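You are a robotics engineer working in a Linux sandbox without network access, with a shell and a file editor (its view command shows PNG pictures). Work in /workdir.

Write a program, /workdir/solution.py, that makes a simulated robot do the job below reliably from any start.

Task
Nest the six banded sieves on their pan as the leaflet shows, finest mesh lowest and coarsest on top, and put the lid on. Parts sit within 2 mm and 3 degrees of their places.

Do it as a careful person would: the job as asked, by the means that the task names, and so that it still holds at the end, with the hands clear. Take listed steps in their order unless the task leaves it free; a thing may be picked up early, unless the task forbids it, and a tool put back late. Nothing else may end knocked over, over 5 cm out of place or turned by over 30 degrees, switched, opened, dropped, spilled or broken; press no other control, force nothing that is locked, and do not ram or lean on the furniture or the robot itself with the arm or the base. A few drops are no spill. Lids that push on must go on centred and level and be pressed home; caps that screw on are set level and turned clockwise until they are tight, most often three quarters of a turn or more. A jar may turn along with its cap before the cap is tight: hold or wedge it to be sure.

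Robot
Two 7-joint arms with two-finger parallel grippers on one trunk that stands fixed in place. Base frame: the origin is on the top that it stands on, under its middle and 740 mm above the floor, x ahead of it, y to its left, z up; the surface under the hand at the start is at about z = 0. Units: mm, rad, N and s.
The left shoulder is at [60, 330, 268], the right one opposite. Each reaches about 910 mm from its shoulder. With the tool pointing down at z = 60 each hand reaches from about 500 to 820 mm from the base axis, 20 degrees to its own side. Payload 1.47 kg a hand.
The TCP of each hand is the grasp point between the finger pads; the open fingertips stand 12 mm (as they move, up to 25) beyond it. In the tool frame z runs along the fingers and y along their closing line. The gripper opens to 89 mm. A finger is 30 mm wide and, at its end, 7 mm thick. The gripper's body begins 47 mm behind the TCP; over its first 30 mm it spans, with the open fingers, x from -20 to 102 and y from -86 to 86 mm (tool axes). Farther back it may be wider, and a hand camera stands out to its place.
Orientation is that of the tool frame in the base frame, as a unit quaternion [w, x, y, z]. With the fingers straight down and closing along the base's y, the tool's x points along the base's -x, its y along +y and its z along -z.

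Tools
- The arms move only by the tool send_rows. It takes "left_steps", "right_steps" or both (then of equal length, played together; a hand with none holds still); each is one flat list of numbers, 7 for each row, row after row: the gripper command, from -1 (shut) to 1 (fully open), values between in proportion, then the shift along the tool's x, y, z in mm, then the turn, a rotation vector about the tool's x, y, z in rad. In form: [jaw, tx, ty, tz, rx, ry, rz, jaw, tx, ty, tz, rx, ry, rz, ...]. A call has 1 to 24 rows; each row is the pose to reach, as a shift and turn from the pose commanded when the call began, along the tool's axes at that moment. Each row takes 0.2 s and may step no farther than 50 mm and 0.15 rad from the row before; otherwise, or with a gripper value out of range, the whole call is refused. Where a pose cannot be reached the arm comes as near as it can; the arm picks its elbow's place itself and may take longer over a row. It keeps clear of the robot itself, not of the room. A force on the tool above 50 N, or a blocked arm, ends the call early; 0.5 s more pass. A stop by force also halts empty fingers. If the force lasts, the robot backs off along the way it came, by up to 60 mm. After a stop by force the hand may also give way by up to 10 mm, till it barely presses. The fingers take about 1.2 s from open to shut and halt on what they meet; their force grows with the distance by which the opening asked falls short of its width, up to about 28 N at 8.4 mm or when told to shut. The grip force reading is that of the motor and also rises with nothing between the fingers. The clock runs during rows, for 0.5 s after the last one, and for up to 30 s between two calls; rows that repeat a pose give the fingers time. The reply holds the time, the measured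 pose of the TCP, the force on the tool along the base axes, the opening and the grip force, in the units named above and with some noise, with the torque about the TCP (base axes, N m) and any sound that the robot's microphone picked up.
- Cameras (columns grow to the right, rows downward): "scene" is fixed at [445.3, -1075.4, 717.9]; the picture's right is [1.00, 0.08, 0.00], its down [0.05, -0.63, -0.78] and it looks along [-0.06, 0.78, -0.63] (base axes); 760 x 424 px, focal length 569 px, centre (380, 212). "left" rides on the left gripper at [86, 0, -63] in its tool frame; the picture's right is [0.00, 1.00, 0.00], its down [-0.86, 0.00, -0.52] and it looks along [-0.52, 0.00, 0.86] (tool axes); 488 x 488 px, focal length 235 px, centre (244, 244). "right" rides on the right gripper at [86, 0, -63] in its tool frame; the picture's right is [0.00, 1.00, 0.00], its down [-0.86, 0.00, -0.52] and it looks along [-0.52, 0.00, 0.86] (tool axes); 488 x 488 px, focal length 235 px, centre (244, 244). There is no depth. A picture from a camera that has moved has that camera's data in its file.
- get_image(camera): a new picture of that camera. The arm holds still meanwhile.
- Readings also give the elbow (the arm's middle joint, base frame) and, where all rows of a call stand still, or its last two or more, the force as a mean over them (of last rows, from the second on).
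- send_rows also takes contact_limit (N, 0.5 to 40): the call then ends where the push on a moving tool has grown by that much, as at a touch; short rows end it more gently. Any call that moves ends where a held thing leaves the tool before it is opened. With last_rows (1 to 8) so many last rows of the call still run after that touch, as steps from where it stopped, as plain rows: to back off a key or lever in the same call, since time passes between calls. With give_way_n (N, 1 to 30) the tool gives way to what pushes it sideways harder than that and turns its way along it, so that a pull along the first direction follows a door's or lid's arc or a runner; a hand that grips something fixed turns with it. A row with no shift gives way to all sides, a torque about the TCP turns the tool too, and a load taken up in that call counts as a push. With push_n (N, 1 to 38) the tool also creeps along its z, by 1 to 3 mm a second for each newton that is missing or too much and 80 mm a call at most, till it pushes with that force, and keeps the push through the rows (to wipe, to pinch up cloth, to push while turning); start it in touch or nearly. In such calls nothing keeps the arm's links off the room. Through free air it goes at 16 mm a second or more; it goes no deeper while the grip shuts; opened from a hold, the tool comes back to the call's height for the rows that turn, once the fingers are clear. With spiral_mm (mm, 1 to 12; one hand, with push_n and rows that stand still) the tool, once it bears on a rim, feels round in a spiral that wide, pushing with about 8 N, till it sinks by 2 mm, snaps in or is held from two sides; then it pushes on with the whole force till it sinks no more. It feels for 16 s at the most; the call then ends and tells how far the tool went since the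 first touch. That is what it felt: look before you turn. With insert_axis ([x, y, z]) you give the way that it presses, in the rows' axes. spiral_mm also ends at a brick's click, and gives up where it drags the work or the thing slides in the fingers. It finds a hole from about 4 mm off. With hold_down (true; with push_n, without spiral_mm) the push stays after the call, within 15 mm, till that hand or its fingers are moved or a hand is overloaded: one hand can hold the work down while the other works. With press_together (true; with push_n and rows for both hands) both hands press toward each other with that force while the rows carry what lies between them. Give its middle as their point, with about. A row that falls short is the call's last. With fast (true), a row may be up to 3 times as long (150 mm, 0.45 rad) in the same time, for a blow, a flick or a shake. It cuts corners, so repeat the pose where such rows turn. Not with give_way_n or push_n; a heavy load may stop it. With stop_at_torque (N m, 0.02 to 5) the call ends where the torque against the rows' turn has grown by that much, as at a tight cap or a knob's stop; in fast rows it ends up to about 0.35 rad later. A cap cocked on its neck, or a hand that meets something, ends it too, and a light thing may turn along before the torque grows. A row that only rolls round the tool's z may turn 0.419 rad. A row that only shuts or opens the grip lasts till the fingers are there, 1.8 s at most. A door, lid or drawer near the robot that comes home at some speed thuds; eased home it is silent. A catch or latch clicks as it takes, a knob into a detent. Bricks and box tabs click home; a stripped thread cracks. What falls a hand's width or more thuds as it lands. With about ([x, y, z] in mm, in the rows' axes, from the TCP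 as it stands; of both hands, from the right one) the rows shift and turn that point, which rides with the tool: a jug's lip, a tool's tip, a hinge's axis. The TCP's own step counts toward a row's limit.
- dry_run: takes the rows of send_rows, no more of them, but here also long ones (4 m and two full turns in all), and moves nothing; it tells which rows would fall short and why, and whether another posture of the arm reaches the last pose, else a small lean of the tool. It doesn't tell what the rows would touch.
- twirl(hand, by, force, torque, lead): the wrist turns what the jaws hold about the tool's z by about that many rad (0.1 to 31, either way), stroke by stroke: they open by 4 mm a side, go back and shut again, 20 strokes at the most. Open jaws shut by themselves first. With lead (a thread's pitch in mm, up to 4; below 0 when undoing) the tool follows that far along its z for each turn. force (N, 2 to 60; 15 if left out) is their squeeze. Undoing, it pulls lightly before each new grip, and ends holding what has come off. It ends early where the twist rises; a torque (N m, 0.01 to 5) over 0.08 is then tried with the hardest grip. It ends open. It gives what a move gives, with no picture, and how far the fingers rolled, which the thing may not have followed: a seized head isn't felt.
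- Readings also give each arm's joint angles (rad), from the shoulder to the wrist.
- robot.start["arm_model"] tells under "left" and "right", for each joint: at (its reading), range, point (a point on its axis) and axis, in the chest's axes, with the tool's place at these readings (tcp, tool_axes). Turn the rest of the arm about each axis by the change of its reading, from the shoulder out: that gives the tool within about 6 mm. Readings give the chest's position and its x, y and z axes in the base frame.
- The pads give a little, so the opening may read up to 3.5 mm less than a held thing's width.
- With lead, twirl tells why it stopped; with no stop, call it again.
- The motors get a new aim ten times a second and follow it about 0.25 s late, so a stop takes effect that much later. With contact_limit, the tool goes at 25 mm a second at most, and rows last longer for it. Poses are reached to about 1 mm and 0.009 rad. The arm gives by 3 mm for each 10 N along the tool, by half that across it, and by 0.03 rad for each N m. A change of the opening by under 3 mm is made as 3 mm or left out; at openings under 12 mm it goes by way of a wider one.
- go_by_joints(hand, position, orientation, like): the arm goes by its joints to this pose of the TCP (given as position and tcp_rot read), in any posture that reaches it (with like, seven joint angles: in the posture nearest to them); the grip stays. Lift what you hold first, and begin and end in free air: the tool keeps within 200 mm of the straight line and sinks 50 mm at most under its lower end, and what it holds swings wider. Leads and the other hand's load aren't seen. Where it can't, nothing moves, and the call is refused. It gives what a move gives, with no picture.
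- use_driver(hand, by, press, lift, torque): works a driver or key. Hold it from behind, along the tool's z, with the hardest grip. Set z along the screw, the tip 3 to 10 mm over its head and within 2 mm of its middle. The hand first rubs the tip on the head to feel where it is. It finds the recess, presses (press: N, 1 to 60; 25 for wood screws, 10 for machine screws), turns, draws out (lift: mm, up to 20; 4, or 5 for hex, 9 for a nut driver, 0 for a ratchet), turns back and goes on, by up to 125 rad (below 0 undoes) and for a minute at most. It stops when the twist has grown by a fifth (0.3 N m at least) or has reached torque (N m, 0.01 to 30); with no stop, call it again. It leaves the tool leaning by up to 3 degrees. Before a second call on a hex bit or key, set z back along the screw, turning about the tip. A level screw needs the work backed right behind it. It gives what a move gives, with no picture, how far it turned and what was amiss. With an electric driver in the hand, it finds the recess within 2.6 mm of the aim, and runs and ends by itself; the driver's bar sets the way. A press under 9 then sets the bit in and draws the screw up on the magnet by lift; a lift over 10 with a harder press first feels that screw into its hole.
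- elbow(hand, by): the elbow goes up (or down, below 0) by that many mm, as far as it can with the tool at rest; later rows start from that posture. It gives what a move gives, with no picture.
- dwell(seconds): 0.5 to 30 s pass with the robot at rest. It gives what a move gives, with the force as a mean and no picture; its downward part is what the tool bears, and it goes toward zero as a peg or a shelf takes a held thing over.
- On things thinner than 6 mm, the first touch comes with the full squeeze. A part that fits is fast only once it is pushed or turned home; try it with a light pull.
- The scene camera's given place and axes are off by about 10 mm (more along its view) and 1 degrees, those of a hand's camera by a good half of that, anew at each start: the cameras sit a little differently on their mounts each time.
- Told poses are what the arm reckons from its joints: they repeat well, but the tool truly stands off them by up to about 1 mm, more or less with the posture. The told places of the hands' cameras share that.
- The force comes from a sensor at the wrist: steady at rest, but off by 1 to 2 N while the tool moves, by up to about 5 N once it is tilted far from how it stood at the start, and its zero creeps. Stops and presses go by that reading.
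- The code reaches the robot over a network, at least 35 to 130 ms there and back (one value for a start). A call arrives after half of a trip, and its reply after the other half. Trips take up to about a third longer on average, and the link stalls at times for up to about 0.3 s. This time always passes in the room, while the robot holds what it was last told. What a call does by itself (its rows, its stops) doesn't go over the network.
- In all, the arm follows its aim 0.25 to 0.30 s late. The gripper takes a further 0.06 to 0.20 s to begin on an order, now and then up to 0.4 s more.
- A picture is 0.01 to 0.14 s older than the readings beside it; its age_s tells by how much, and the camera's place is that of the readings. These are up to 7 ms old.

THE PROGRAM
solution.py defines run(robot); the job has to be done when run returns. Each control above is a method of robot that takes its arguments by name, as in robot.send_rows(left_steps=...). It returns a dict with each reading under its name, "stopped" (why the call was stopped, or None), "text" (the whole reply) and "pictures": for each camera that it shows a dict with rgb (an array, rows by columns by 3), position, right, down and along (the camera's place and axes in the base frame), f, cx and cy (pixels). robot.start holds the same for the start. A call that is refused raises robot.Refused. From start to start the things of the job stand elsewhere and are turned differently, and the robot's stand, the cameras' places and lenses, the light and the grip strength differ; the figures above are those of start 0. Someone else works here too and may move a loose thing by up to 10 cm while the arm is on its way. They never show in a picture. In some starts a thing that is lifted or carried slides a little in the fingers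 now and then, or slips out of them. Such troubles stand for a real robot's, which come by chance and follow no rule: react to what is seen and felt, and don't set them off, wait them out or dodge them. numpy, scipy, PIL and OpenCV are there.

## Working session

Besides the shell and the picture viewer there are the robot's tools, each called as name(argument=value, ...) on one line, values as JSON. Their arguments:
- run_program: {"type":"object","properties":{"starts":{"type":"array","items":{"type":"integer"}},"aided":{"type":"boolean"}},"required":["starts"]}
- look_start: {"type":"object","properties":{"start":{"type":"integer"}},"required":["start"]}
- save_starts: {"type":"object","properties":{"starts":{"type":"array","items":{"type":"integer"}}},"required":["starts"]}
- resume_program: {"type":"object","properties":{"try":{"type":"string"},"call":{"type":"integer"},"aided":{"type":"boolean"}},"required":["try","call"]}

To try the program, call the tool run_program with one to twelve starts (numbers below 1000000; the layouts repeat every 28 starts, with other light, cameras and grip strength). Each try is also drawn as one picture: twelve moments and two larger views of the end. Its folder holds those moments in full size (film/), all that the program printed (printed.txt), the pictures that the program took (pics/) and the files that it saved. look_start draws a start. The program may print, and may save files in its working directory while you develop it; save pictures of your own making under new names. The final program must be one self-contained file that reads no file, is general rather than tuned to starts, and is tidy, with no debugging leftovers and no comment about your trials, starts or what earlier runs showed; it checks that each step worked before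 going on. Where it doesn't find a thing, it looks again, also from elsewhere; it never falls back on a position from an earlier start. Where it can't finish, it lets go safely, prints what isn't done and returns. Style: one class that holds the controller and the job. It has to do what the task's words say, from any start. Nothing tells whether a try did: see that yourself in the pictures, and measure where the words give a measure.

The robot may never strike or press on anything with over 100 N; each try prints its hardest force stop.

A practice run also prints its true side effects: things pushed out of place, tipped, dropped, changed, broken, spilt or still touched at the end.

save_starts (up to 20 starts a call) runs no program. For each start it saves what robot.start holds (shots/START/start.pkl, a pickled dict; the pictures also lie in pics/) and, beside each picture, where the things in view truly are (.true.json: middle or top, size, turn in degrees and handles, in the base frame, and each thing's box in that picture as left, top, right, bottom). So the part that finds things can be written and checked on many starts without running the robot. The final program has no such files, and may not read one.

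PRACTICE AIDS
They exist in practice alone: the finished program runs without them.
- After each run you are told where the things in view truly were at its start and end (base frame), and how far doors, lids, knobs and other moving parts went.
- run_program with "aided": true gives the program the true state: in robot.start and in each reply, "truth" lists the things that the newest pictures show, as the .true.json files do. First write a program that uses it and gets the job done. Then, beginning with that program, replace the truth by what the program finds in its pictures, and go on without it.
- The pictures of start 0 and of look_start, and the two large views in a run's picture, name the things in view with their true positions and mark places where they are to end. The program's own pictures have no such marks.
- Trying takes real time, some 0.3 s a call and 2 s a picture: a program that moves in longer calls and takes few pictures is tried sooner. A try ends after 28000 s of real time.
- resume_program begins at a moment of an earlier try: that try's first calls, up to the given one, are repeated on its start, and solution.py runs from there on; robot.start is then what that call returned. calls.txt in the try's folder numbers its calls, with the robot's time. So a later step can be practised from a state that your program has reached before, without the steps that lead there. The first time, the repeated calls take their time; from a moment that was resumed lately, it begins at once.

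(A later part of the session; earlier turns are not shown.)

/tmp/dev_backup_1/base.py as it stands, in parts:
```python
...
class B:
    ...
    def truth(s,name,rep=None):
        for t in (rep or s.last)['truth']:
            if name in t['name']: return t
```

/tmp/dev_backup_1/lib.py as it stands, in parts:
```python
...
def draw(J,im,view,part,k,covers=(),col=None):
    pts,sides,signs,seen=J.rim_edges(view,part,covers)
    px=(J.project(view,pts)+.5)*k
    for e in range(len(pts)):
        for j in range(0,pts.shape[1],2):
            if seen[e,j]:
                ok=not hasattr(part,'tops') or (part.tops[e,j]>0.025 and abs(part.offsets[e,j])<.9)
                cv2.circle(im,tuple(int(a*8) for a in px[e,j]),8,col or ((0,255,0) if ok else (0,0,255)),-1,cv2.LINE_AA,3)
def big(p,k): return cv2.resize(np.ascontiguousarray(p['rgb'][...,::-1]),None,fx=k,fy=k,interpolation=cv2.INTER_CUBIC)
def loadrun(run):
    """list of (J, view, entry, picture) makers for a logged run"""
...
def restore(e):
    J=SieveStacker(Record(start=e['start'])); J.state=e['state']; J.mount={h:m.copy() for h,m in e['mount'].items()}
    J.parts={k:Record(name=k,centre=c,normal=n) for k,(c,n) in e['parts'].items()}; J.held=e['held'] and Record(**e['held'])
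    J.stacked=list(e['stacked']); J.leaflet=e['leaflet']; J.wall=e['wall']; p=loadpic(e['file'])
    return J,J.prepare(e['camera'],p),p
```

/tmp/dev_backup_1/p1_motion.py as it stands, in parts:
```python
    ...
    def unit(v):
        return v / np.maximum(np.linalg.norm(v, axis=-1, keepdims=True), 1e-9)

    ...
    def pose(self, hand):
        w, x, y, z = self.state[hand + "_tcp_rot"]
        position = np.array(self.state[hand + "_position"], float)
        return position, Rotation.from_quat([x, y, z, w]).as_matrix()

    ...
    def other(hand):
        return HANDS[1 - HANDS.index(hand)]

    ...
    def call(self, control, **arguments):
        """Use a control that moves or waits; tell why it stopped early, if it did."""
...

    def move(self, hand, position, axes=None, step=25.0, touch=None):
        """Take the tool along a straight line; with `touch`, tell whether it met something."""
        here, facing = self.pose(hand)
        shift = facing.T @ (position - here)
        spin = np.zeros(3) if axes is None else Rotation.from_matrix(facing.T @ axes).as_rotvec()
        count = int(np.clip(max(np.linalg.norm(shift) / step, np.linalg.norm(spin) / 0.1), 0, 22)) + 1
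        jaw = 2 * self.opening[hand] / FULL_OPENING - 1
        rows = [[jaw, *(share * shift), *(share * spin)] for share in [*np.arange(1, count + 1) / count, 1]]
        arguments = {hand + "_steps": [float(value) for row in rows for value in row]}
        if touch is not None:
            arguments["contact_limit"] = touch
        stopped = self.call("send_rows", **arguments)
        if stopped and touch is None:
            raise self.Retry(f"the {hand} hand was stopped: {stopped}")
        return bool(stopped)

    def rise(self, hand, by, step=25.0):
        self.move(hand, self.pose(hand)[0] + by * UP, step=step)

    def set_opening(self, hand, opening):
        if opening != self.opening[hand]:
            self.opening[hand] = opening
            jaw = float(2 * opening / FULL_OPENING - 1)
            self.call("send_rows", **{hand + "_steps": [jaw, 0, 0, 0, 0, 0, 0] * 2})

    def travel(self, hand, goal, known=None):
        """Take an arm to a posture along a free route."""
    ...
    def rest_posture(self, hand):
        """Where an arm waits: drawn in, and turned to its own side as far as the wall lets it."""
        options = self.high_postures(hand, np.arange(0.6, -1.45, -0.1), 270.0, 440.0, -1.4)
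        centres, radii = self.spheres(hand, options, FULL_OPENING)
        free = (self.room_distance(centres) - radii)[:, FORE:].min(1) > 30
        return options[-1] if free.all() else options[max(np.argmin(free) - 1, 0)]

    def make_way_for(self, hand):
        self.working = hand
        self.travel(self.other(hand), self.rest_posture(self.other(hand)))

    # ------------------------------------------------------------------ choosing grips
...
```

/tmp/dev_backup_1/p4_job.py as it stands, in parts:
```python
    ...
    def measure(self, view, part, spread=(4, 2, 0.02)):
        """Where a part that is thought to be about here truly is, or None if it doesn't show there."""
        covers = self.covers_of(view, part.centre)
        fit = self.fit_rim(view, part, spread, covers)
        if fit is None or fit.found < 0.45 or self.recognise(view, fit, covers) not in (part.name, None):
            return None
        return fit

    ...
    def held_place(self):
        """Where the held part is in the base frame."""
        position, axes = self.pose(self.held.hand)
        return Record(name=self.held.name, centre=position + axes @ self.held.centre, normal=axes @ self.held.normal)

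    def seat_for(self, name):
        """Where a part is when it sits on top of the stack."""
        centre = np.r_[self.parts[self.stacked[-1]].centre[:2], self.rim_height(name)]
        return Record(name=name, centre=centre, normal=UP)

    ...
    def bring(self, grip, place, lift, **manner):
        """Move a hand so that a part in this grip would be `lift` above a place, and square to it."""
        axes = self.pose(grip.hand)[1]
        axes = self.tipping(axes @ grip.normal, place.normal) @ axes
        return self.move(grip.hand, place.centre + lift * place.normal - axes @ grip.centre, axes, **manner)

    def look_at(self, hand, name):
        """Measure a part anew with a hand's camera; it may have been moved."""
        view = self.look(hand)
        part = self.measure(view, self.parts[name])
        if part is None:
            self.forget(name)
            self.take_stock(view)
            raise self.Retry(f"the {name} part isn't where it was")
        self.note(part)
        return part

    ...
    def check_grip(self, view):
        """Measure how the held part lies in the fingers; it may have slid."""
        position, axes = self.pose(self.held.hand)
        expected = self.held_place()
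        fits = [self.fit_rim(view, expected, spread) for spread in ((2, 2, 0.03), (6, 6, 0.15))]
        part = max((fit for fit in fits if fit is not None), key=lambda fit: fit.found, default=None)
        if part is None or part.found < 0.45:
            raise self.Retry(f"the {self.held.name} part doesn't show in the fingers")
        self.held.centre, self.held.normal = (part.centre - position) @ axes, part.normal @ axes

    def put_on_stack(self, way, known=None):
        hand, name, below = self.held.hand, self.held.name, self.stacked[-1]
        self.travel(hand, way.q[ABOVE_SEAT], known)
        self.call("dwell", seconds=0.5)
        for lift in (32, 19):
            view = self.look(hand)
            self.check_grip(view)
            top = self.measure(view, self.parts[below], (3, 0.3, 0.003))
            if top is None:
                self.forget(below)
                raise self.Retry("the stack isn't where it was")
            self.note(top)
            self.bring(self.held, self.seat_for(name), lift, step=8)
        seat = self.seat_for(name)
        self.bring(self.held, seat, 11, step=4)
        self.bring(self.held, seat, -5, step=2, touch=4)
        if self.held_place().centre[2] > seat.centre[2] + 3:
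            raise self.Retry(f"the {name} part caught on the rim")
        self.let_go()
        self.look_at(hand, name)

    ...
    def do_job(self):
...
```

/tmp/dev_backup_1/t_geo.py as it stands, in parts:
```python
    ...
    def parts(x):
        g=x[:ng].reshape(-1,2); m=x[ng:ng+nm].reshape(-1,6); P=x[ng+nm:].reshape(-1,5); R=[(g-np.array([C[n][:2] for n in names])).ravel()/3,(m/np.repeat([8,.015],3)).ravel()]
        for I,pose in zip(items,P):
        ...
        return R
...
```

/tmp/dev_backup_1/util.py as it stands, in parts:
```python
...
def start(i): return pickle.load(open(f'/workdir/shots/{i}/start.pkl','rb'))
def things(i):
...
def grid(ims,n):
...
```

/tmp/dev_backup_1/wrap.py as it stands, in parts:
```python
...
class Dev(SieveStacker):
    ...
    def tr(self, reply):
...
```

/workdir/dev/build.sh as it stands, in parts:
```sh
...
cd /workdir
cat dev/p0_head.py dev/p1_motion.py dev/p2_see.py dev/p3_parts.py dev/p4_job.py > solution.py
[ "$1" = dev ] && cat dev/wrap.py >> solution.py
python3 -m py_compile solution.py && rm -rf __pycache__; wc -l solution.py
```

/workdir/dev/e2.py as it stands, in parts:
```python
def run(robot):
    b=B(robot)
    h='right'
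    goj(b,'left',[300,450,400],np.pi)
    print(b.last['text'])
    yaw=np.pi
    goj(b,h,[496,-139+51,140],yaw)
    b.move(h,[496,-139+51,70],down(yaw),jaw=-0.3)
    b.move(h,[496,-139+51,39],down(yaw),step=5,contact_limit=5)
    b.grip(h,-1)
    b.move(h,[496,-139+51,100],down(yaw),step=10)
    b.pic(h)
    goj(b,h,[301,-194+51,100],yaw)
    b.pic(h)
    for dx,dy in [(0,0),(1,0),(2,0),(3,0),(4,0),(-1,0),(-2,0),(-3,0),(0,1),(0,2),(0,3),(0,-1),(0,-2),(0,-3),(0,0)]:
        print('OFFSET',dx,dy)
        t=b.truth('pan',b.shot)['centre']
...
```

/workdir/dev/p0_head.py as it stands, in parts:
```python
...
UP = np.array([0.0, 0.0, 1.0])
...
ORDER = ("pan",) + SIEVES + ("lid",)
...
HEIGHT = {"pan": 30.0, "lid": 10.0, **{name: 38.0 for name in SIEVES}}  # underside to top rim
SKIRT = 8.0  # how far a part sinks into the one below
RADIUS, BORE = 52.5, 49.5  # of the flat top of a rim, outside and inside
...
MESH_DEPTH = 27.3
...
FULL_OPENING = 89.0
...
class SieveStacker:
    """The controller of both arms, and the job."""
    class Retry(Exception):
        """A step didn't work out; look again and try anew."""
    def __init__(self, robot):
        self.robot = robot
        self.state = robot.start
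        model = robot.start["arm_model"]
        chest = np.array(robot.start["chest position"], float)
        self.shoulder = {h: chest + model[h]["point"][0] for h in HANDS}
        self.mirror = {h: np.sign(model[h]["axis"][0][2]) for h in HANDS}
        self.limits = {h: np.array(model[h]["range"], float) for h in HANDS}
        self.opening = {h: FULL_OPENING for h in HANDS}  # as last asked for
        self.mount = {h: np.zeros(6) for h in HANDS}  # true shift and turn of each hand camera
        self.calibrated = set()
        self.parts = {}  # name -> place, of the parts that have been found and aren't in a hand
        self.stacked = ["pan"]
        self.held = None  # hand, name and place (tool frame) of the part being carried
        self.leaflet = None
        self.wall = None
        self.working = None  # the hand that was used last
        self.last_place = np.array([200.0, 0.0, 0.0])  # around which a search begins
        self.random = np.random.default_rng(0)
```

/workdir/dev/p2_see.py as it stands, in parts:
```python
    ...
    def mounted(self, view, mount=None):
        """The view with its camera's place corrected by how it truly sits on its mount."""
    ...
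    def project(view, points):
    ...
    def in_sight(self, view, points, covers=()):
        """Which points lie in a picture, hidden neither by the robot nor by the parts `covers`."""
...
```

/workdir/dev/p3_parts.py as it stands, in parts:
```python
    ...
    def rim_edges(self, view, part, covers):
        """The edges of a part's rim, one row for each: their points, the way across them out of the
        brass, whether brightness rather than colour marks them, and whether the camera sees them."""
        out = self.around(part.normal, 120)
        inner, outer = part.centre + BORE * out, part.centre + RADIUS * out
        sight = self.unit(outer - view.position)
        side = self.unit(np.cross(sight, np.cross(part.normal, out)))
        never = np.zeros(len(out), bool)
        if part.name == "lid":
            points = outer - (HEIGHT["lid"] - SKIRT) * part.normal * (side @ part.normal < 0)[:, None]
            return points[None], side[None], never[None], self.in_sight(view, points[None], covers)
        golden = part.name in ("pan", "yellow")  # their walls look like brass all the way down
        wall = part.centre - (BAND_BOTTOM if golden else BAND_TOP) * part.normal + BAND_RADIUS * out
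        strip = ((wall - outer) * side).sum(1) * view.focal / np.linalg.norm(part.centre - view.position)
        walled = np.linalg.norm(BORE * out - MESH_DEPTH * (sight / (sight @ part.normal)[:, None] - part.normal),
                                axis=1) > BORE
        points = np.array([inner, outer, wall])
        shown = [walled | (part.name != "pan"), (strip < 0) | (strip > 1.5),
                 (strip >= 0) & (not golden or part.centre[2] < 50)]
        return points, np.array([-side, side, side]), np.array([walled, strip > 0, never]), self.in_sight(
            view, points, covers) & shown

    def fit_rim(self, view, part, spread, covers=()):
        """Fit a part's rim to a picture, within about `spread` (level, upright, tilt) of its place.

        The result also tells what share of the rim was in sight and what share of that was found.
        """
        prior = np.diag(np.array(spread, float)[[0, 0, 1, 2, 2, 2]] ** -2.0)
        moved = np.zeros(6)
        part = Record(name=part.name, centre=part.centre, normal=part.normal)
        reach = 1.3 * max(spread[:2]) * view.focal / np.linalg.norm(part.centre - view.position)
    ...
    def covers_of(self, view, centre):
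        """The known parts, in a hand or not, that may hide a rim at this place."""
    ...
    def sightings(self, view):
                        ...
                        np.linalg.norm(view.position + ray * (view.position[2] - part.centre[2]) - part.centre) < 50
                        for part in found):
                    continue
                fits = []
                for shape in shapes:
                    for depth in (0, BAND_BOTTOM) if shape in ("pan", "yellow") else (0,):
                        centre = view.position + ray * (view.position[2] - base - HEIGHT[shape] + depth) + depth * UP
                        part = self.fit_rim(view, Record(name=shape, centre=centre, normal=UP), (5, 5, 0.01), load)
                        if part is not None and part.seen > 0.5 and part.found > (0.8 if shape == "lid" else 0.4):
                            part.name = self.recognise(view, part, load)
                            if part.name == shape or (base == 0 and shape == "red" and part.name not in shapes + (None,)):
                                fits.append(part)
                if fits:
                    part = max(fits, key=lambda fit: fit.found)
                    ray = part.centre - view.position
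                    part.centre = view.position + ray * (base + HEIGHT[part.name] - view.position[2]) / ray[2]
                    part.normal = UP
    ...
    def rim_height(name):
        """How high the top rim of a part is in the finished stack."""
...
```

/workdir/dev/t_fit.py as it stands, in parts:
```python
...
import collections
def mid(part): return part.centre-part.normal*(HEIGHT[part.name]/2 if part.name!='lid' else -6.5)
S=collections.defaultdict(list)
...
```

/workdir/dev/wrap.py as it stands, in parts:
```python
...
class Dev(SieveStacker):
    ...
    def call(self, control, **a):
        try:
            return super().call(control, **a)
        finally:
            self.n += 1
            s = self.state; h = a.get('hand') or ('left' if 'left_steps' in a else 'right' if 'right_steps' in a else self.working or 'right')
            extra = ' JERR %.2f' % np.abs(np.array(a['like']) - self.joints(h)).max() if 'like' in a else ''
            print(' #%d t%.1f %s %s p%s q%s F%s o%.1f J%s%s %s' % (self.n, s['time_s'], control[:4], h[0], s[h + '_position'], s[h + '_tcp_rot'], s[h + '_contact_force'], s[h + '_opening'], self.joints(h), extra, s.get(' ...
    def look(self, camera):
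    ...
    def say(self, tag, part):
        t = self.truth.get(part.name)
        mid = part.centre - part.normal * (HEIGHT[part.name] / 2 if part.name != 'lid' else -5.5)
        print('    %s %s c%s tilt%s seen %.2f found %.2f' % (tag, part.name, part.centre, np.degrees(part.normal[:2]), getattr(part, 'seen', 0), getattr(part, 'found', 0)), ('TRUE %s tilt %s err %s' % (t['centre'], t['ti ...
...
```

```bash
cd /workdir; cat > dev/t_res.py <<'E'
exec(open('/workdir/dev/lib.py').read())
ims=[]
M={'006_start5':np.r_[-0.52,-0.37,-8.8,np.radians([0.24,-0.14,-0.07])],'006_start0':np.r_[2.99,1.6,-4.82,np.radians([.21,.24,.09])],'006_start13':np.r_[2.96,7.52,-1.81,np.radians([-.55,.01,-.06])]}
for run,ns in (('006_start0',(92,)),('006_start5',(108,)),('006_start13',(135,166))):
  L=loadrun(run)
  for n in ns:
    e=min(L,key=lambda x:abs(x['n']-n))
    J,v,p=restore(e); J.mount[e['camera']]=M[run]; v=J.mounted(v); J.check_grip(v)
    part=J.parts['yellow']; part.centre[2]=e['true']['yellow']['centre'][2]+19
    cov=J.covers_of(v,part.centre); f=J.fit_rim(v,part,(3,.3,.003),cov)
    print(f.centre,f.found,e['true']['yellow']); print(np.round(f.offsets[:,::2][:,~np.isnan(f.offsets[:,::2]).all(0)],1)); print(np.round(f.tops[:,::2][:,~np.isnan(f.offsets[:,::2]).all(0)],2))
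    k=5; im=big(p,k); draw(J,im,v,f,k,cov); c=(J.project(v,f.centre)*k).astype(int)
    ims.append(im[c[1]-450:c[1]+200,c[0]-450:c[0]+450])
cv2.imwrite('m1.png',grid(ims,2))
E
python3 dev/t_res.py
```

```text
[ 303.88 -195.4   120.98] 0.6578947368421053 {'name': 'yellow-banded sieve', 'centre': [304.0, -195.0, 102.0], 'size': [105.0, 105.0, 38.0], 'yaw': 60.0, 'tilt': 0, 'foot_top_z': [83.0, 122.0]}
[[ nan  nan -0.  -0.1 -0.2 -0.4  0.2  0.2 -0.2  0.1 -0.1 -0.1 -0.1 -0.2  0.  -0.1 -0.   0.1  0.2 -1.6  nan]
 [-0.7 -1.2 -3.1 -3.   4.  -1.5 -1.3 -0.9 -0.8 -0.4 -0.6 -0.6 -0.5 -0.6 -0.9 -0.9 -0.8 -0.7 -0.7 -0.4  0.1]
 [ nan  nan  nan  nan  nan  nan  nan  nan  nan  nan  nan  nan  nan  nan  nan  nan  nan  nan  nan  nan  nan]]
[[ nan  nan 0.08 0.11 0.11 0.12 0.11 0.1  0.11 0.11 0.12 0.11 0.12 0.12 0.13 0.12 0.12 0.13 0.15 0.24  nan]
 [0.18 0.08 0.02 0.01 0.   0.   0.01 0.01 0.   0.01 0.03 0.03 0.04 0.02 0.02 0.02 0.03 0.05 0.08 0.1  0.18]
 [ nan  nan  nan  nan  nan  nan  nan  nan  nan  nan  nan  nan  nan  nan  nan  nan  nan  nan  nan  nan  nan]]
[275.33 -51.21 121.96] 0.7402597402597403 {'name': 'yellow-banded sieve', 'centre': [276.0, -51.0, 103.0], 'size': [105.0, 105.0, 38.0], 'yaw': -91.0, 'tilt': 1, 'foot_top_z': [82.0, 123.0]}
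[[ nan  nan  0.4  0.  -0.2 -0.3 -0.3 -0.4 -0.3 -0.2 -0.2 -0.4 -0.4 -0.5 -0.5 -0.4 -0.3 -0.4 -0.5 -0.1]
 [-0.4 -0.4 -0.8 -1.2 -1.  -0.9 -1.  -1.3 -1.  -1.  -0.7 -0.7 -0.6 -0.3 -0.4 -0.5 -0.5 -0.4 -0.5 -0.9]
 [ nan  nan  nan  nan  nan  nan  nan  nan  nan  nan  nan  nan  nan  nan  nan  nan  nan  nan  nan  nan]]
[[ nan  nan 0.17 0.18 0.16 0.13 0.12 0.12 0.11 0.11 0.1  0.1  0.11 0.13 0.11 0.11 0.12 0.12 0.12 0.15]
 [0.19 0.14 0.03 0.03 0.06 0.06 0.01 0.01 0.01 0.   0.01 0.01 0.03 0.07 0.09 0.12 0.13 0.09 0.05 0.02]
 [ nan  nan  nan  nan  nan  nan  nan  nan  nan  nan  nan  nan  nan  nan  nan  nan  nan  nan  nan  nan]]
[ 274.57 -249.87  122.01] 0.8395061728395061 {'name': 'yellow-banded sieve', 'centre': [275.0, -250.0, 103.0], 'size': [105.0, 105.0, 38.0], 'yaw': -48.0, 'tilt': 1, 'foot_top_z': [82.0, 123.0]}
[[ nan  0.1 -0.2 -0.3 -0.2 -0.3 -0.2 -0.  -0.1 -0.  -0.1 -0.1  0.  -0.1 -0.   0.2  0.5  0.7 -0.2 -1.5 -1.5  nan]
 [-0.2  nan  3.   2.1  3.2 -1.  -0.7 -0.5 -0.6 -0.6 -0.5 -0.5 -0.4 -0.3 -0.2  0.1  0.1  0.1 -0.  -0.   0.1 -0. ]
 [ nan  nan  nan  nan  nan  nan  nan  nan  nan  nan  nan  nan  nan  nan  nan  nan  nan  nan  nan  nan  nan  nan]]
[[  nan  0.1   0.13  0.14  0.13  0.14  0.14  0.15  0.14  0.13  0.14  0.13  0.14  0.14  0.14  0.12  0.1   0.09  0.12  0.21  0.17   nan]
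 [ 0.14   nan -0.    0.03  0.02  0.01  0.02  0.04  0.04  0.04  0.04  0.05  0.06  0.1   0.14  0.16  0.17  0.13  0.15  0.18  0.19  0.18]
 [  nan   nan   nan   nan   nan   nan   nan   nan   nan   nan   nan   nan   nan   nan   nan   nan   nan   nan   nan   nan   nan   nan]]
[ 274.95 -249.83  122.02] 0.5256410256410257 {'name': 'yellow-banded sieve', 'centre': [275.0, -249.0, 103.0], 'size': [105.0, 105.0, 38.0], 'yaw': -50.0, 'tilt': 1, 'foot_top_z': [82.0, 123.0]}
[[ nan  nan -1.5 -1.8 -0.1  0.1  0.  -0.2 -0.   0.2  0.1 -0.1  0.1  0.2  0.2  0.  -0.2 -0.1 -0.3 -0.2 -0.1  nan]
 [-0.2 -0.1 -0.   nan -0.6 -0.8 -0.8  2.4 -1.5 -2.6 -1.  -0.8 -1.  -2.7 -1.4 -1.  -0.9 -1.1  3.1  2.1  nan -0.2]
 [ nan  nan  nan  nan  nan  nan  nan  nan  nan  nan  nan  nan  nan  nan  nan  nan  nan  nan  nan  nan  nan  nan]]
[[ nan  nan 0.17 0.14 0.14 0.13 0.14 0.13 0.12 0.13 0.13 0.13 0.13 0.13 0.13 0.13 0.13 0.13 0.13 0.14 0.14  nan]
 [0.19 0.2  0.16  nan 0.01 0.   0.02 0.04 0.01 0.03 0.02 0.02 0.02 0.02 0.01 0.02 0.03 0.02 0.04 0.02  nan 0.16]
 [ nan  nan  nan  nan  nan  nan  nan  nan  nan  nan  nan  nan  nan  nan  nan  nan  nan  nan  nan  nan  nan  nan]]
```

View /workdir/m1.png

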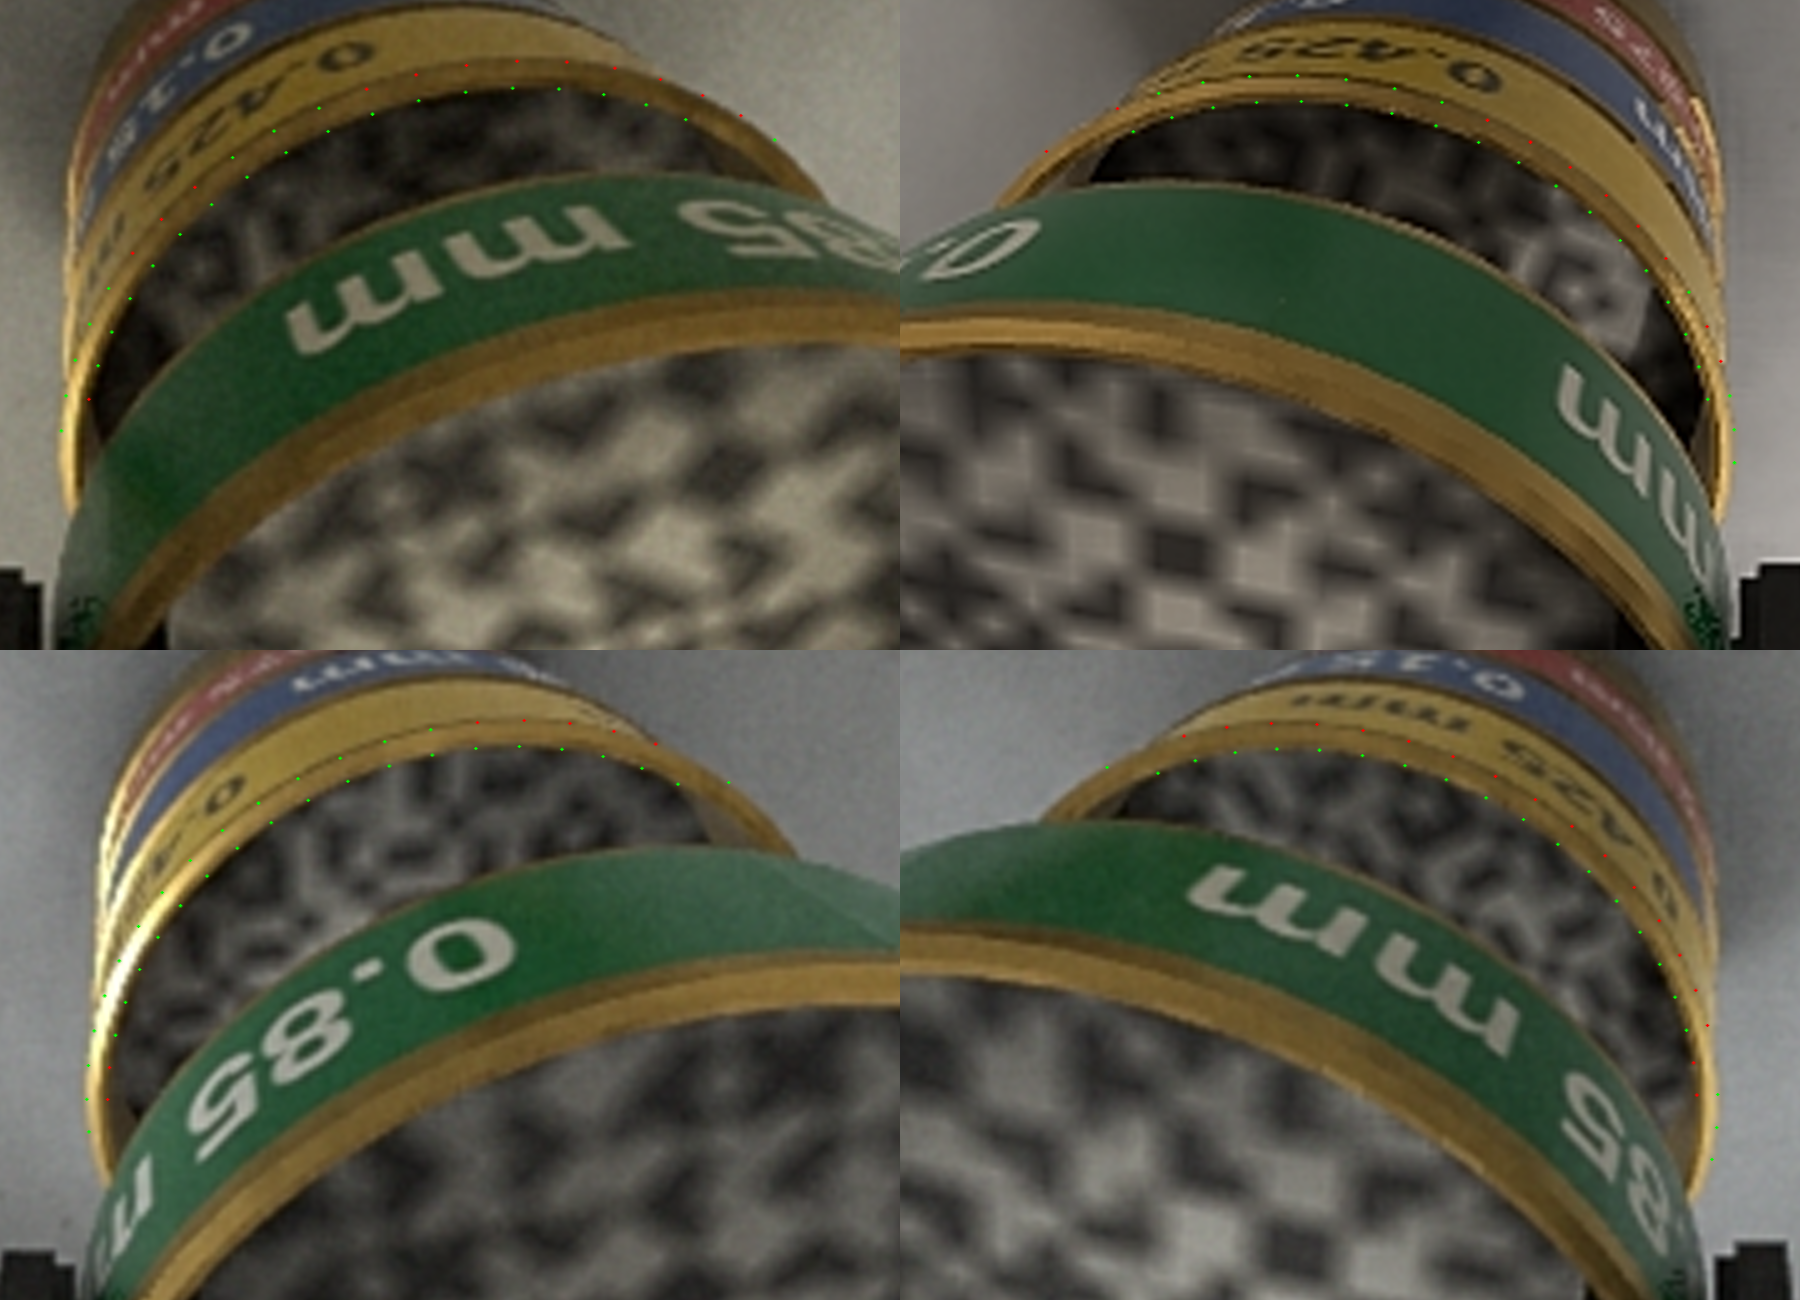

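```bash
cd /workdir; python3 - <<'E'
s=open('dev/p3_parts.py').read()
a=s.index('        strip = ((wall'); b=s.index('    def fit_rim')
s=s[:a]+'''        near = ((wall - outer) * side).sum(1) > 0
        sunk = BORE * out - MESH_DEPTH * (sight / (sight @ part.normal)[:, None] - part.normal)
        walled = np.linalg.norm(sunk, axis=1) > BORE + 3  # the inner wall lies behind the inner edge
        points = np.array([inner, np.where(near[:, None], wall, outer)])
        shown = [walled | (part.name != "pan"), ~(near & golden & (part.centre[2] > 50))]
        return points, np.array([-side, side]), np.array([walled, never]), self.in_sight(view, points, covers) & shown

'''+s[b:]
open('dev/p3_parts.py','w').write(s)
E
python3 dev/t_fit.py 006_start0 006_start5 006_start13 | grep -v REC; cat dev/t_sight.py; time python3 dev/t_sight.py
```

```text
006_start0 right [ 3.    1.68 -5.  ] [0.23 0.24 0.09] [0.3 0.2 0.4 0.5 0.3 0.1 0.7 1.1 1.4]
006_start5 left [-0.54 -0.29 -8.84] [ 0.26 -0.14 -0.07] [0.5 0.3 0.2 0.3 0.  0.7 0.6 0.4 0.4 0.3 0.3 0.4]
006_start5 right [-2.03 -0.65  0.92] [-0.27  0.18  0.15] [0.8 1.1 0.8 1.  0.6]
006_start13 right [ 2.93  7.64 -1.92] [-0.53  0.02 -0.06] [0.1 0.6 0.3 0.1 0.1 0.4 0.7 0.7 0.5]
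('below', 'pan') 6 mean [-0.29  0.08 -0.03  0.03  0.11  0.02  0.92  0.38] std [0.39 0.14 0.03 0.28 0.57 0.01] minfound 0.81
('below', 'sieve') 40 mean [ 0.16  0.17 -0.01 -0.53  0.13  0.14  0.98  0.37] std [0.26 0.35 0.04 0.4  1.02 0.56] minfound 0.93
('below', 'yellow') 12 mean [-0.21  0.34 -0.01 -0.46 -0.02 -0.33  0.98  0.35] std [0.3  0.4  0.02 0.56 0.46 0.9 ] minfound 0.94
('held', 'lid') 10 mean [-0.67  0.05 -0.23 -1.37 -0.65 -0.21  0.95  0.65] std [0.25 0.39 0.43 0.44 0.8  0.37] minfound 0.87
('held', 'sieve') 42 mean [-0.17  0.11  0.22  0.31  0.03 -0.17  0.94  0.59] std [0.32 0.4  0.38 0.32 0.28 0.35] minfound 0.83
('held', 'yellow') 6 mean [-0.36 -0.07  0.03  0.63  0.05  0.    0.94  0.56] std [0.18 0.15 0.32 0.18 0.1  0.48] minfound 0.92
('pick', 'lid') 4 mean [-0.12  0.1  -0.5  -0.23 -0.5   0.12  1.    0.81] std [0.28 0.4  0.17 0.32 0.24 0.62] minfound 0.99
('pick', 'sieve') 19 mean [ 0.02  0.2  -0.02  0.31  0.06  0.05  0.99  0.8 ] std [0.28 0.3  0.24 0.2  0.19 0.22] minfound 0.93
('pick', 'yellow') 3 mean [ 0.26  0.35 -0.05  0.59  0.07  0.18  0.98  0.79] std [0.03 0.17 0.13 0.03 0.26 0.05] minfound 0.96
('put_on_stack', 'lid') 5 mean [-0.19  0.14 -0.81 -0.12  0.44  0.11  0.97  1.  ] std [0.19 0.22 0.16 0.7  0.55 0.48] minfound 0.9
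('put_on_stack', 'sieve') 17 mean [ 0.04  0.22 -0.02 -0.35  0.3  -0.03  0.99  0.87] std [0.37 0.29 0.39 0.62 0.73 0.43] minfound 0.97
('put_on_stack', 'yellow') 3 mean [-0.21  0.17  0.11 -0.01  0.12  0.1   1.    0.87] std [0.18 0.37 0.51 0.3  0.93 0.14] minfound 0.99
exec(open('dev/lib.py').read())
for i in DEV:
    J,s=fresh(i); J.leaflet=true_leaflet(things(i)['sieve stack leaflet']); P=true_parts(i)
    for c in HANDS:
        v=J.prepare(c,s['pictures'][c]); t=time.time(); S=J.sightings(v); t=time.time()-t
        hit={p.name for p in S}
        miss=['%s(%.2f,%.1f)'%(k,J.rim_edges(v,p,())[3][0].mean(),np.hypot(*(p.centre-v.position)[:2])/(v.position[2]-38)) for k,p in P.items() if k not in hit and J.rim_edges(v,p,())[3][0].mean()>.5]
        print(i,c,'; '.join('%s f%.2f e%.0f'%(p.name,p.found,np.linalg.norm(p.centre-P[p.name].centre)) for p in S),'MISS',*miss,'%.1fs'%t)
0 left pan f0.92 e4; lid f1.00 e3; red f0.66 e3; yellow f1.00 e4 MISS green(1.00,0.3) 0.9s
0 right lid f1.00 e7; pan f1.00 e10; red f0.88 e11; white f1.00 e5 MISS yellow(1.00,0.3) 0.9s
1 left yellow f1.00 e7 MISS green(0.81,0.2) 0.7s
1 right lid f1.00 e9; white f1.00 e6 MISS 0.4s
2 left red f1.00 e6; pan f1.00 e5 MISS green(0.64,0.2) 0.6s
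2 right red f0.99 e7; white f0.93 e3; pan f1.00 e8; yellow f0.99 e6 MISS 0.9s
3 left lid f1.00 e4 MISS red(1.00,0.1) 1.2s
3 right lid f1.00 e2; yellow f1.00 e6 MISS white(1.00,0.2) 0.8s
4 left pan f0.94 e2; green f0.94 e2 MISS black(1.00,0.1) 0.9s
4 right lid f1.00 e7; white f0.99 e7; yellow f0.96 e11 MISS 0.7s
5 left red f1.00 e9; green f1.00 e6; yellow f1.00 e9 MISS blue(1.00,0.2) 1.2s
5 right lid f1.00 e4 MISS red(0.62,1.8) 0.5s
6 left red f0.95 e6; blue f0.93 e4 MISS black(1.00,0.4) 1.0s
6 right lid f1.00 e11; red f0.79 e19; pan f0.92 e19 MISS white(0.59,0.3) 1.0s
7 left pan f0.92 e3; blue f1.00 e3; green f1.00 e5; yellow f1.00 e3 MISS 1.0s
7 right lid f1.00 e4; red f0.94 e2; white f0.97 e3 MISS 0.7s
9 left lid f1.00 e3 MISS red(0.89,0.2) 1.0s
9 right lid f1.00 e6; yellow f0.99 e5 MISS white(0.71,0.3) 0.7s
10 left green f1.00 e9 MISS 1.4s
10 right pan f0.99 e12; lid f1.00 e8; red f1.00 e11; green f1.00 e15 MISS yellow(1.00,0.3) 1.3s
11 left red f1.00 e6; lid f1.00 e9 MISS 0.6s
11 right lid f1.00 e5; pan f1.00 e1; yellow f1.00 e2 MISS white(1.00,0.1) 1.1s
12 left red f0.99 e5; green f1.00 e5 MISS black(1.00,0.1) 0.6s
12 right lid f1.00 e4; red f0.93 e5 MISS 0.7s
13 left  MISS green(0.81,0.3) black(1.00,0.3) 1.3s
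13 right white f1.00 e15; yellow f1.00 e19 MISS lid(0.78,2.0) 0.4s
real	0m23.139s
user	0m45.575s
sys	0m0.355s
```

```bash
cd /workdir; cat > dev/t_res.py <<'E'
exec(open('/workdir/dev/lib.py').read())
c=[]
for run in ('006_start0','006_start5','006_start13'):
  for e in loadrun(run):
    if e['n']>150 or not any(m.any() for m in e['mount'].values()): continue
    J,v,p=restore(e)
    for k,t in e['true'].items():
        if k in ORDER and t['centre'][2]<20:
            q=np.r_[t['centre'][:2],4.]; d=v.position-q; u=J.unit(d*[1,1,0]); q=q+48*u; d=v.position-q
            if J.in_sight(v,np.array([q+20*np.cross(UP,u),q-20*np.cross(UP,u)]),[J.held_place()] if J.held else []).all() and np.hypot(*d[:2])/d[2]>0.9: c.append((np.linalg.norm(d),k,run,e['n'],v,p,q,u))
c.sort(key=lambda x:x[0]); ims=[]
for d,k,run,n,v,p,q,u in c[:8]:
    print(d,k,run,n,v.position-q)
    s=np.linspace(-65,65,900); z=np.linspace(48,-22,485)
    P=(q-48*u)*[1,1,0]+48*u+s[None,:,None]*np.cross(UP,u)+z[:,None,None]*UP
    ims.append(cv2.remap(p['rgb'][...,::-1].copy(),SieveStacker.project(v,P).astype(np.float32),None,cv2.INTER_CUBIC))
cv2.imwrite('m1.png',grid(ims,2))
E
python3 dev/t_res.py
```

```text
209.4589902904506 pan 006_start0 123 [-54.13 150.24 135.54]
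215.48013298511762 green 006_start13 87 [-147.65   77.78  136.32]
219.74831653564806 green 006_start5 47 [   5.54 -148.86  161.55]
232.97014284444379 pan 006_start5 58 [186.11  17.66 139.02]
234.69901753906686 pan 006_start0 121 [-54.41 150.64 171.56]
234.89025377754976 black 006_start5 97 [152.37 -40.12 174.2 ]
236.39577244681294 white 006_start0 60 [-13.26 162.2  171.46]
237.16971581720765 black 006_start5 47 [ 127.95 -117.38  161.55]
```

View /workdir/m1.png

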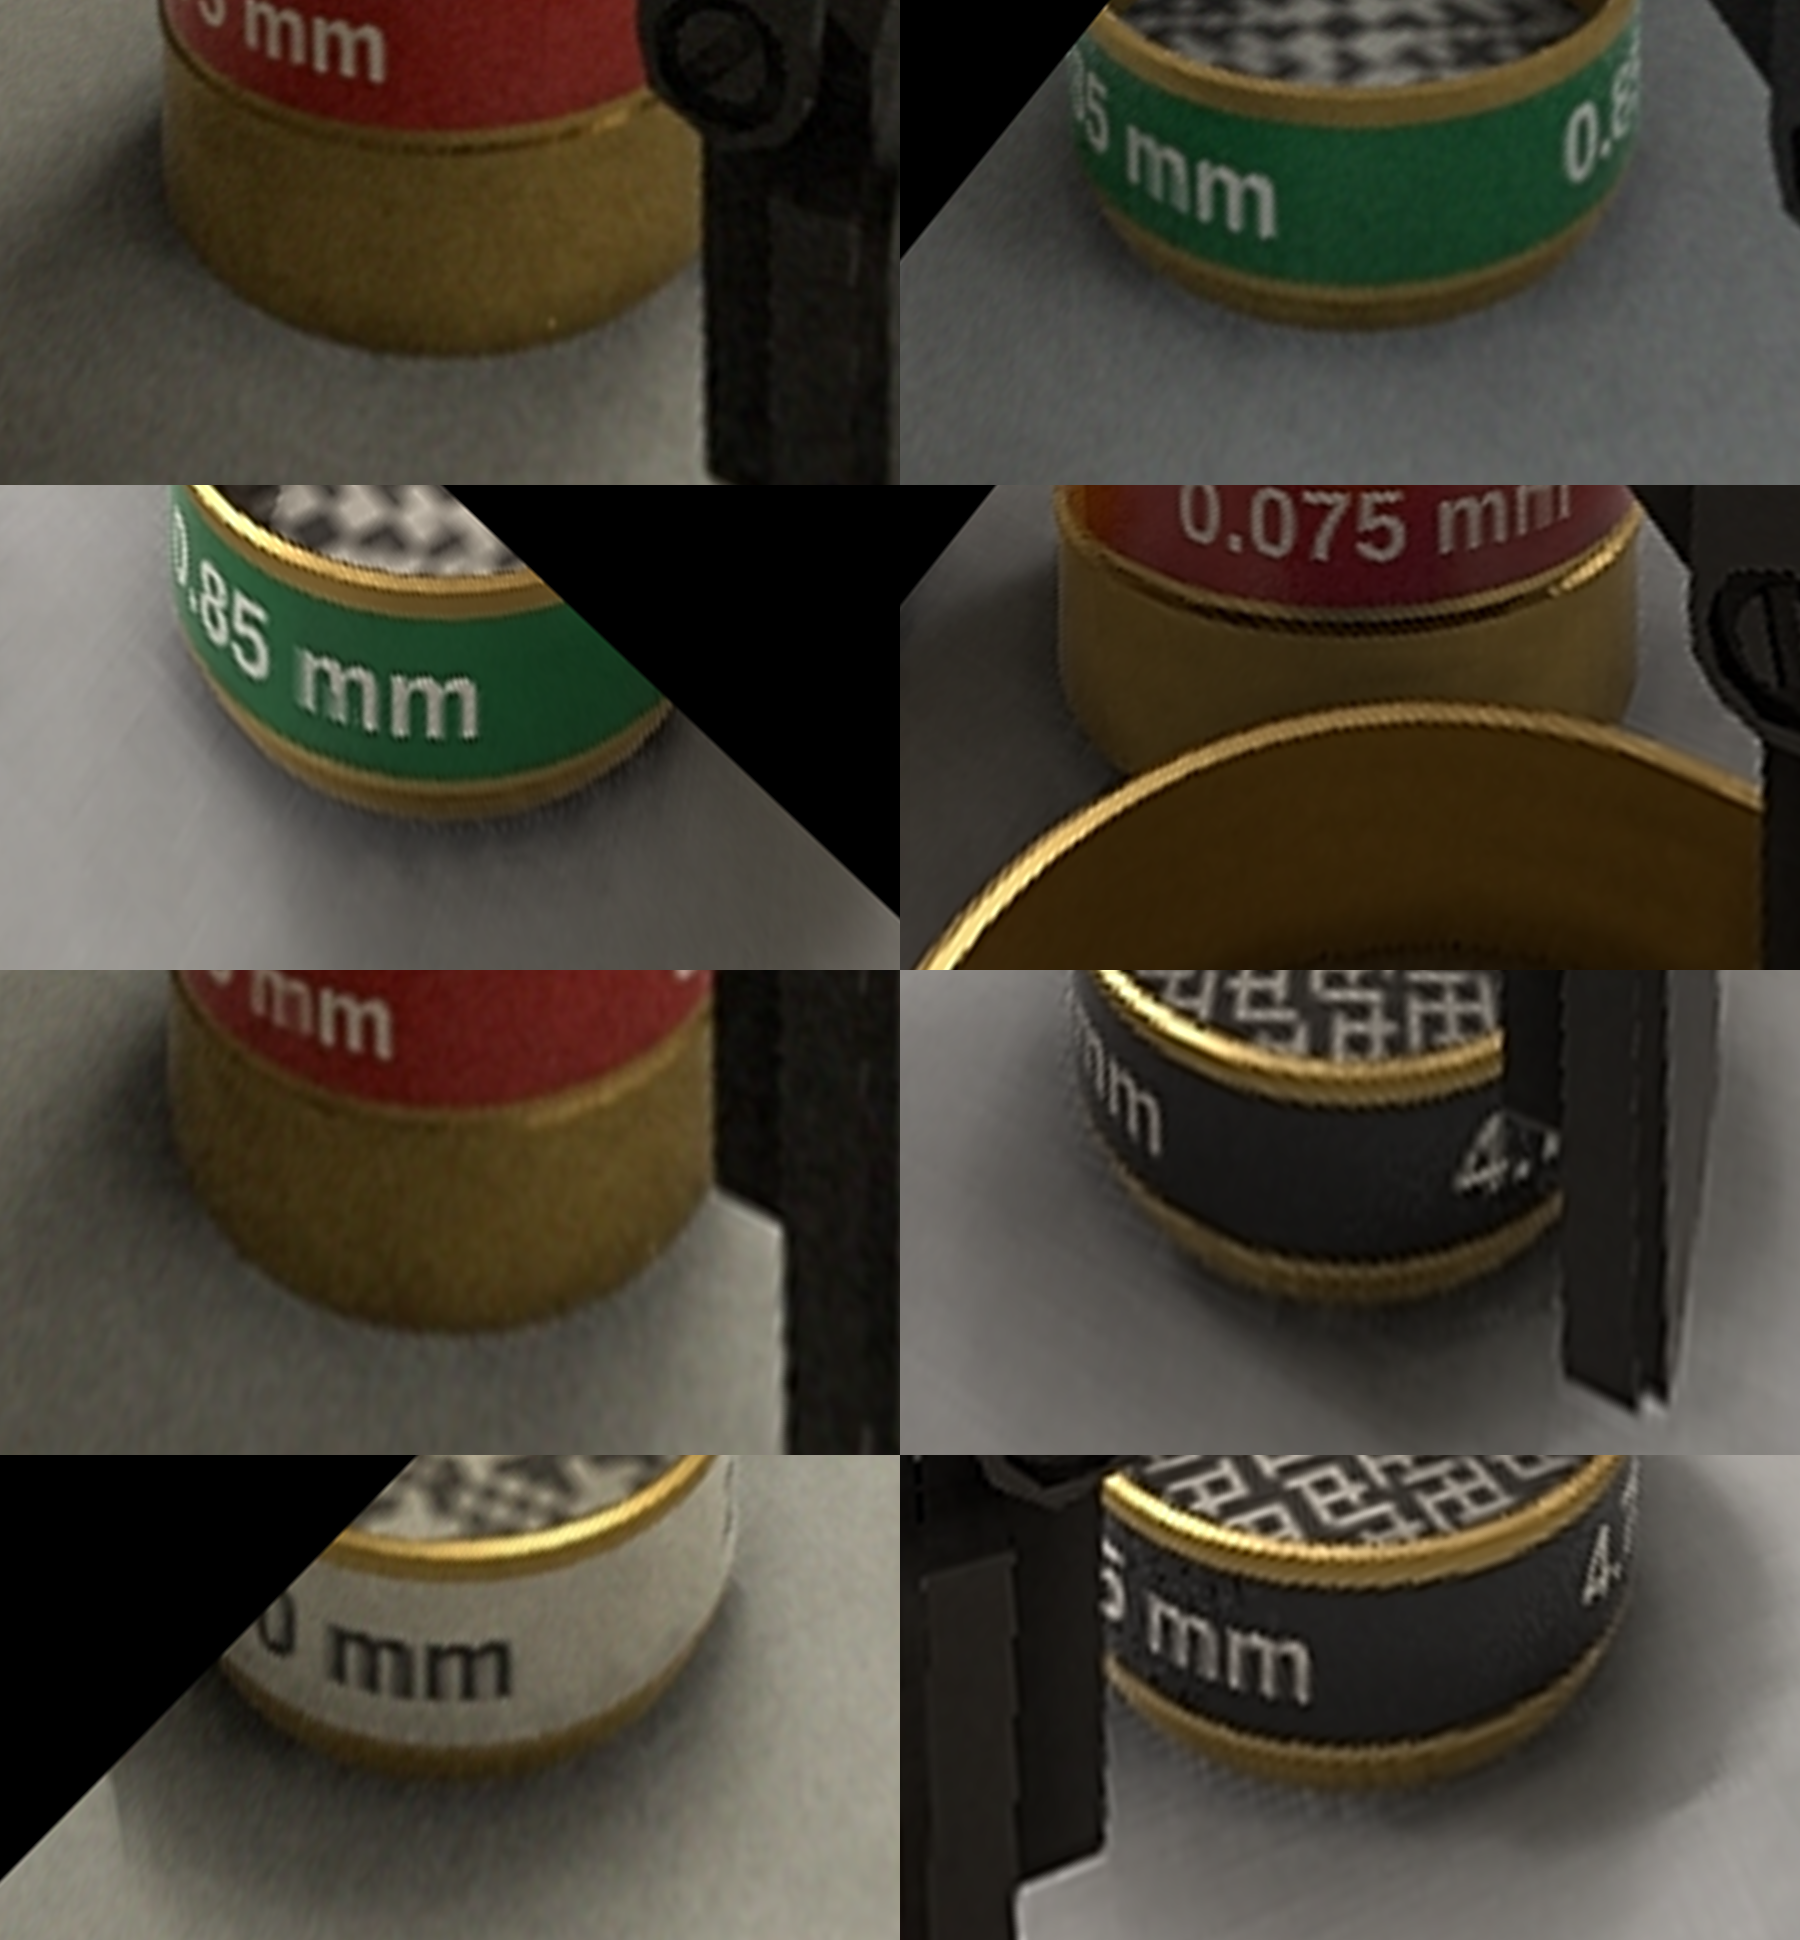

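```bash
cd /workdir; python3 - <<'E'
s=open('dev/p1_motion.py').read()
a=s.index('    def move(self'); b=s.index('    def rise(')
s=s[:a]+'''    def play(self, hand, steps, **manner):
        """Send one hand along rows of shifts and turns, with the grip as it is."""
        rows = np.c_[np.full(len(steps), 2 * self.opening[hand] / FULL_OPENING - 1), steps]
        stopped = self.call("send_rows", **{hand + "_steps": rows.ravel().tolist()}, **manner)
        if stopped and "contact_limit" not in manner:
            raise self.Retry(f"the {hand} hand was stopped: {stopped}")
        return bool(stopped)

    def move(self, hand, position, axes=None, step=25.0, **manner):
        """Take the tool along a straight line; with a contact limit, tell whether it met something."""
        here, facing = self.pose(hand)
        shift = facing.T @ (position - here)
        spin = np.zeros(3) if axes is None else Rotation.from_matrix(facing.T @ axes).as_rotvec()
        count = int(np.clip(max(np.linalg.norm(shift) / step, np.linalg.norm(spin) / 0.1), 0, 22)) + 1
        return self.play(hand, np.outer([*np.arange(1, count + 1) / count, 1], np.r_[shift, spin]), **manner)

'''+s[b:]
s=s.replace('''            jaw = float(2 * opening / FULL_OPENING - 1)
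            self.call("send_rows", **{hand + "_steps": [jaw, 0, 0, 0, 0, 0, 0] * 2})
''','''            self.play(hand, np.zeros((2, 6)))
''')
s=s.replace('''        self.working = hand
        self.travel(self.other(hand), self.rest_posture(self.other(hand)))
''','''        """Send the other arm to its rest, unless it is there."""
        if self.resting != self.other(hand):
            self.working, self.resting = self.other(hand), None
            self.travel(self.working, self.rest_posture(self.working))
        self.working, self.resting = hand, self.other(hand)
''')
open('dev/p1_motion.py','w').write(s)
s=open('dev/p0_head.py').read()
s=s.replace('''        self.working = None  # the hand that was used last
''','''        self.working = None  # the hand that was used last
        self.resting = None  # the hand that waits out of the way
''')
open('dev/p0_head.py','w').write(s)
s=open('dev/p4_job.py').read()
s=s.replace('touch=','contact_limit=')
s=s.replace('''        part = self.measure(view, self.parts[name])
''','''        part = self.measure(view, self.parts[name]) or self.measure(view, self.parts[name], (15, 4, 0.05))
''')
s=s.replace("fit.found < 0.45","fit.found < 0.6").replace("part.found < 0.45","part.found < 0.55")
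s=s.replace('''        centre = np.r_[self.parts[self.stacked[-1]].centre[:2], self.rim_height(name)]
''','''        centre = self.parts[self.stacked[-1]].centre + (HEIGHT[name] - SKIRT) * UP
''')
s=s.replace('''        seat = self.seat_for(name)
        self.bring(self.held, seat, 11, step=4)
        self.bring(self.held, seat, -5, step=2, contact_limit=4)
        if self.held_place().centre[2] > seat.centre[2] + 3:
            raise self.Retry(f"the {name} part caught on the rim")
''','''        self.lower_into(self.seat_for(name))
''')
open('dev/p4_job.py','w').write(s)
s=open('dev/p3_parts.py').read()
s=s.replace('(0.8 if shape == "lid" else 0.4)','(0.8 if shape == "lid" else 0.6)')
open('dev/p3_parts.py','w').write(s)
s=open('dev/wrap.py').read()
s=s.replace("else -5.5)","else -6.5)").replace("s.get('stopped') or '')","(s.get('stopped') or '')[:60])")
open('dev/wrap.py','w').write(s)
E
cat > dev/x_seat.py <<'E'

class X(Dev):
    todo = {}
    def lower_into(self, seat):
        hand, name = self.held.hand, self.held.name
        kind = self.kind = self.todo.setdefault(name, list(self.random.permutation(list('ABCD'))) if name in ('red', 'yellow', 'white') else ['E']).pop() if self.todo.get(name, 1) else 'E'
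        a = self.random.uniform(0, 6.3); self.off = 1.0 * np.array([np.cos(a), np.sin(a), 0]) * (kind != 'E')
        seat = Record(centre=seat.centre + self.off, normal=UP)
        self.bring(self.held, seat, 11, step=4)
        t = np.linspace(0, 1, 24); circle = np.c_[np.cos(t * 6 * np.pi), np.sin(t * 6 * np.pi), np.zeros((24, 4))] * (1 - t)[:, None]
        if kind in 'BE':
            if not self.bring(self.held, seat, 2.5, step=2, contact_limit=4):
                self.play(hand, 2.5 * circle + np.outer(t, [0, 0, 1.5, 0, 0, 0]))
            self.move(hand, self.pose(hand)[0] - 6 * UP, step=1.5, contact_limit=4)
        else:
            self.bring(self.held, seat, -5, step=2, contact_limit=4)
        print('    touched', self.held_place().centre - seat.centre)
        if kind == 'C':
            self.play(hand, np.outer([0, 0, 0, .5, 1, .5, 0, -.5, -1, -.5, 0, 0], [0, 0, 0, 0, 0, .06]), push_n=5, about=self.held.centre.tolist())
        if kind == 'D':
            self.play(hand, 2.0 * circle, push_n=3)
        print('    settled', self.held_place().centre - seat.centre)
    def sits(self, part):
        seat = self.seat_for(part.name); below = self.parts[self.stacked[-1]]
        if np.linalg.norm(part.centre - seat.centre) > 10: return False
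        print('RESULT', part.name, self.kind, 'off', self.off, 'miss', part.centre - seat.centre, 'abs %.2f' % (part.centre[2] - self.rim_height(part.name)), 'tilt', np.degrees(part.normal[:2]), 'below', np.degrees(below.normal[:2]), self.truth[part.name])
        return self.kind == 'E'
def run(robot):
    job = X(robot); job.tr(robot.start)
    try: job.do_job()
    finally:
        pickle.dump(dict(log=job.log, start={k: v for k, v in robot.start.items() if k != 'pictures'}), open('log.pkl', 'wb'))
E
dev/build.sh dev; cat dev/x_seat.py >> solution.py; python3 -m py_compile solution.py
```

```text
1101 solution.py
```

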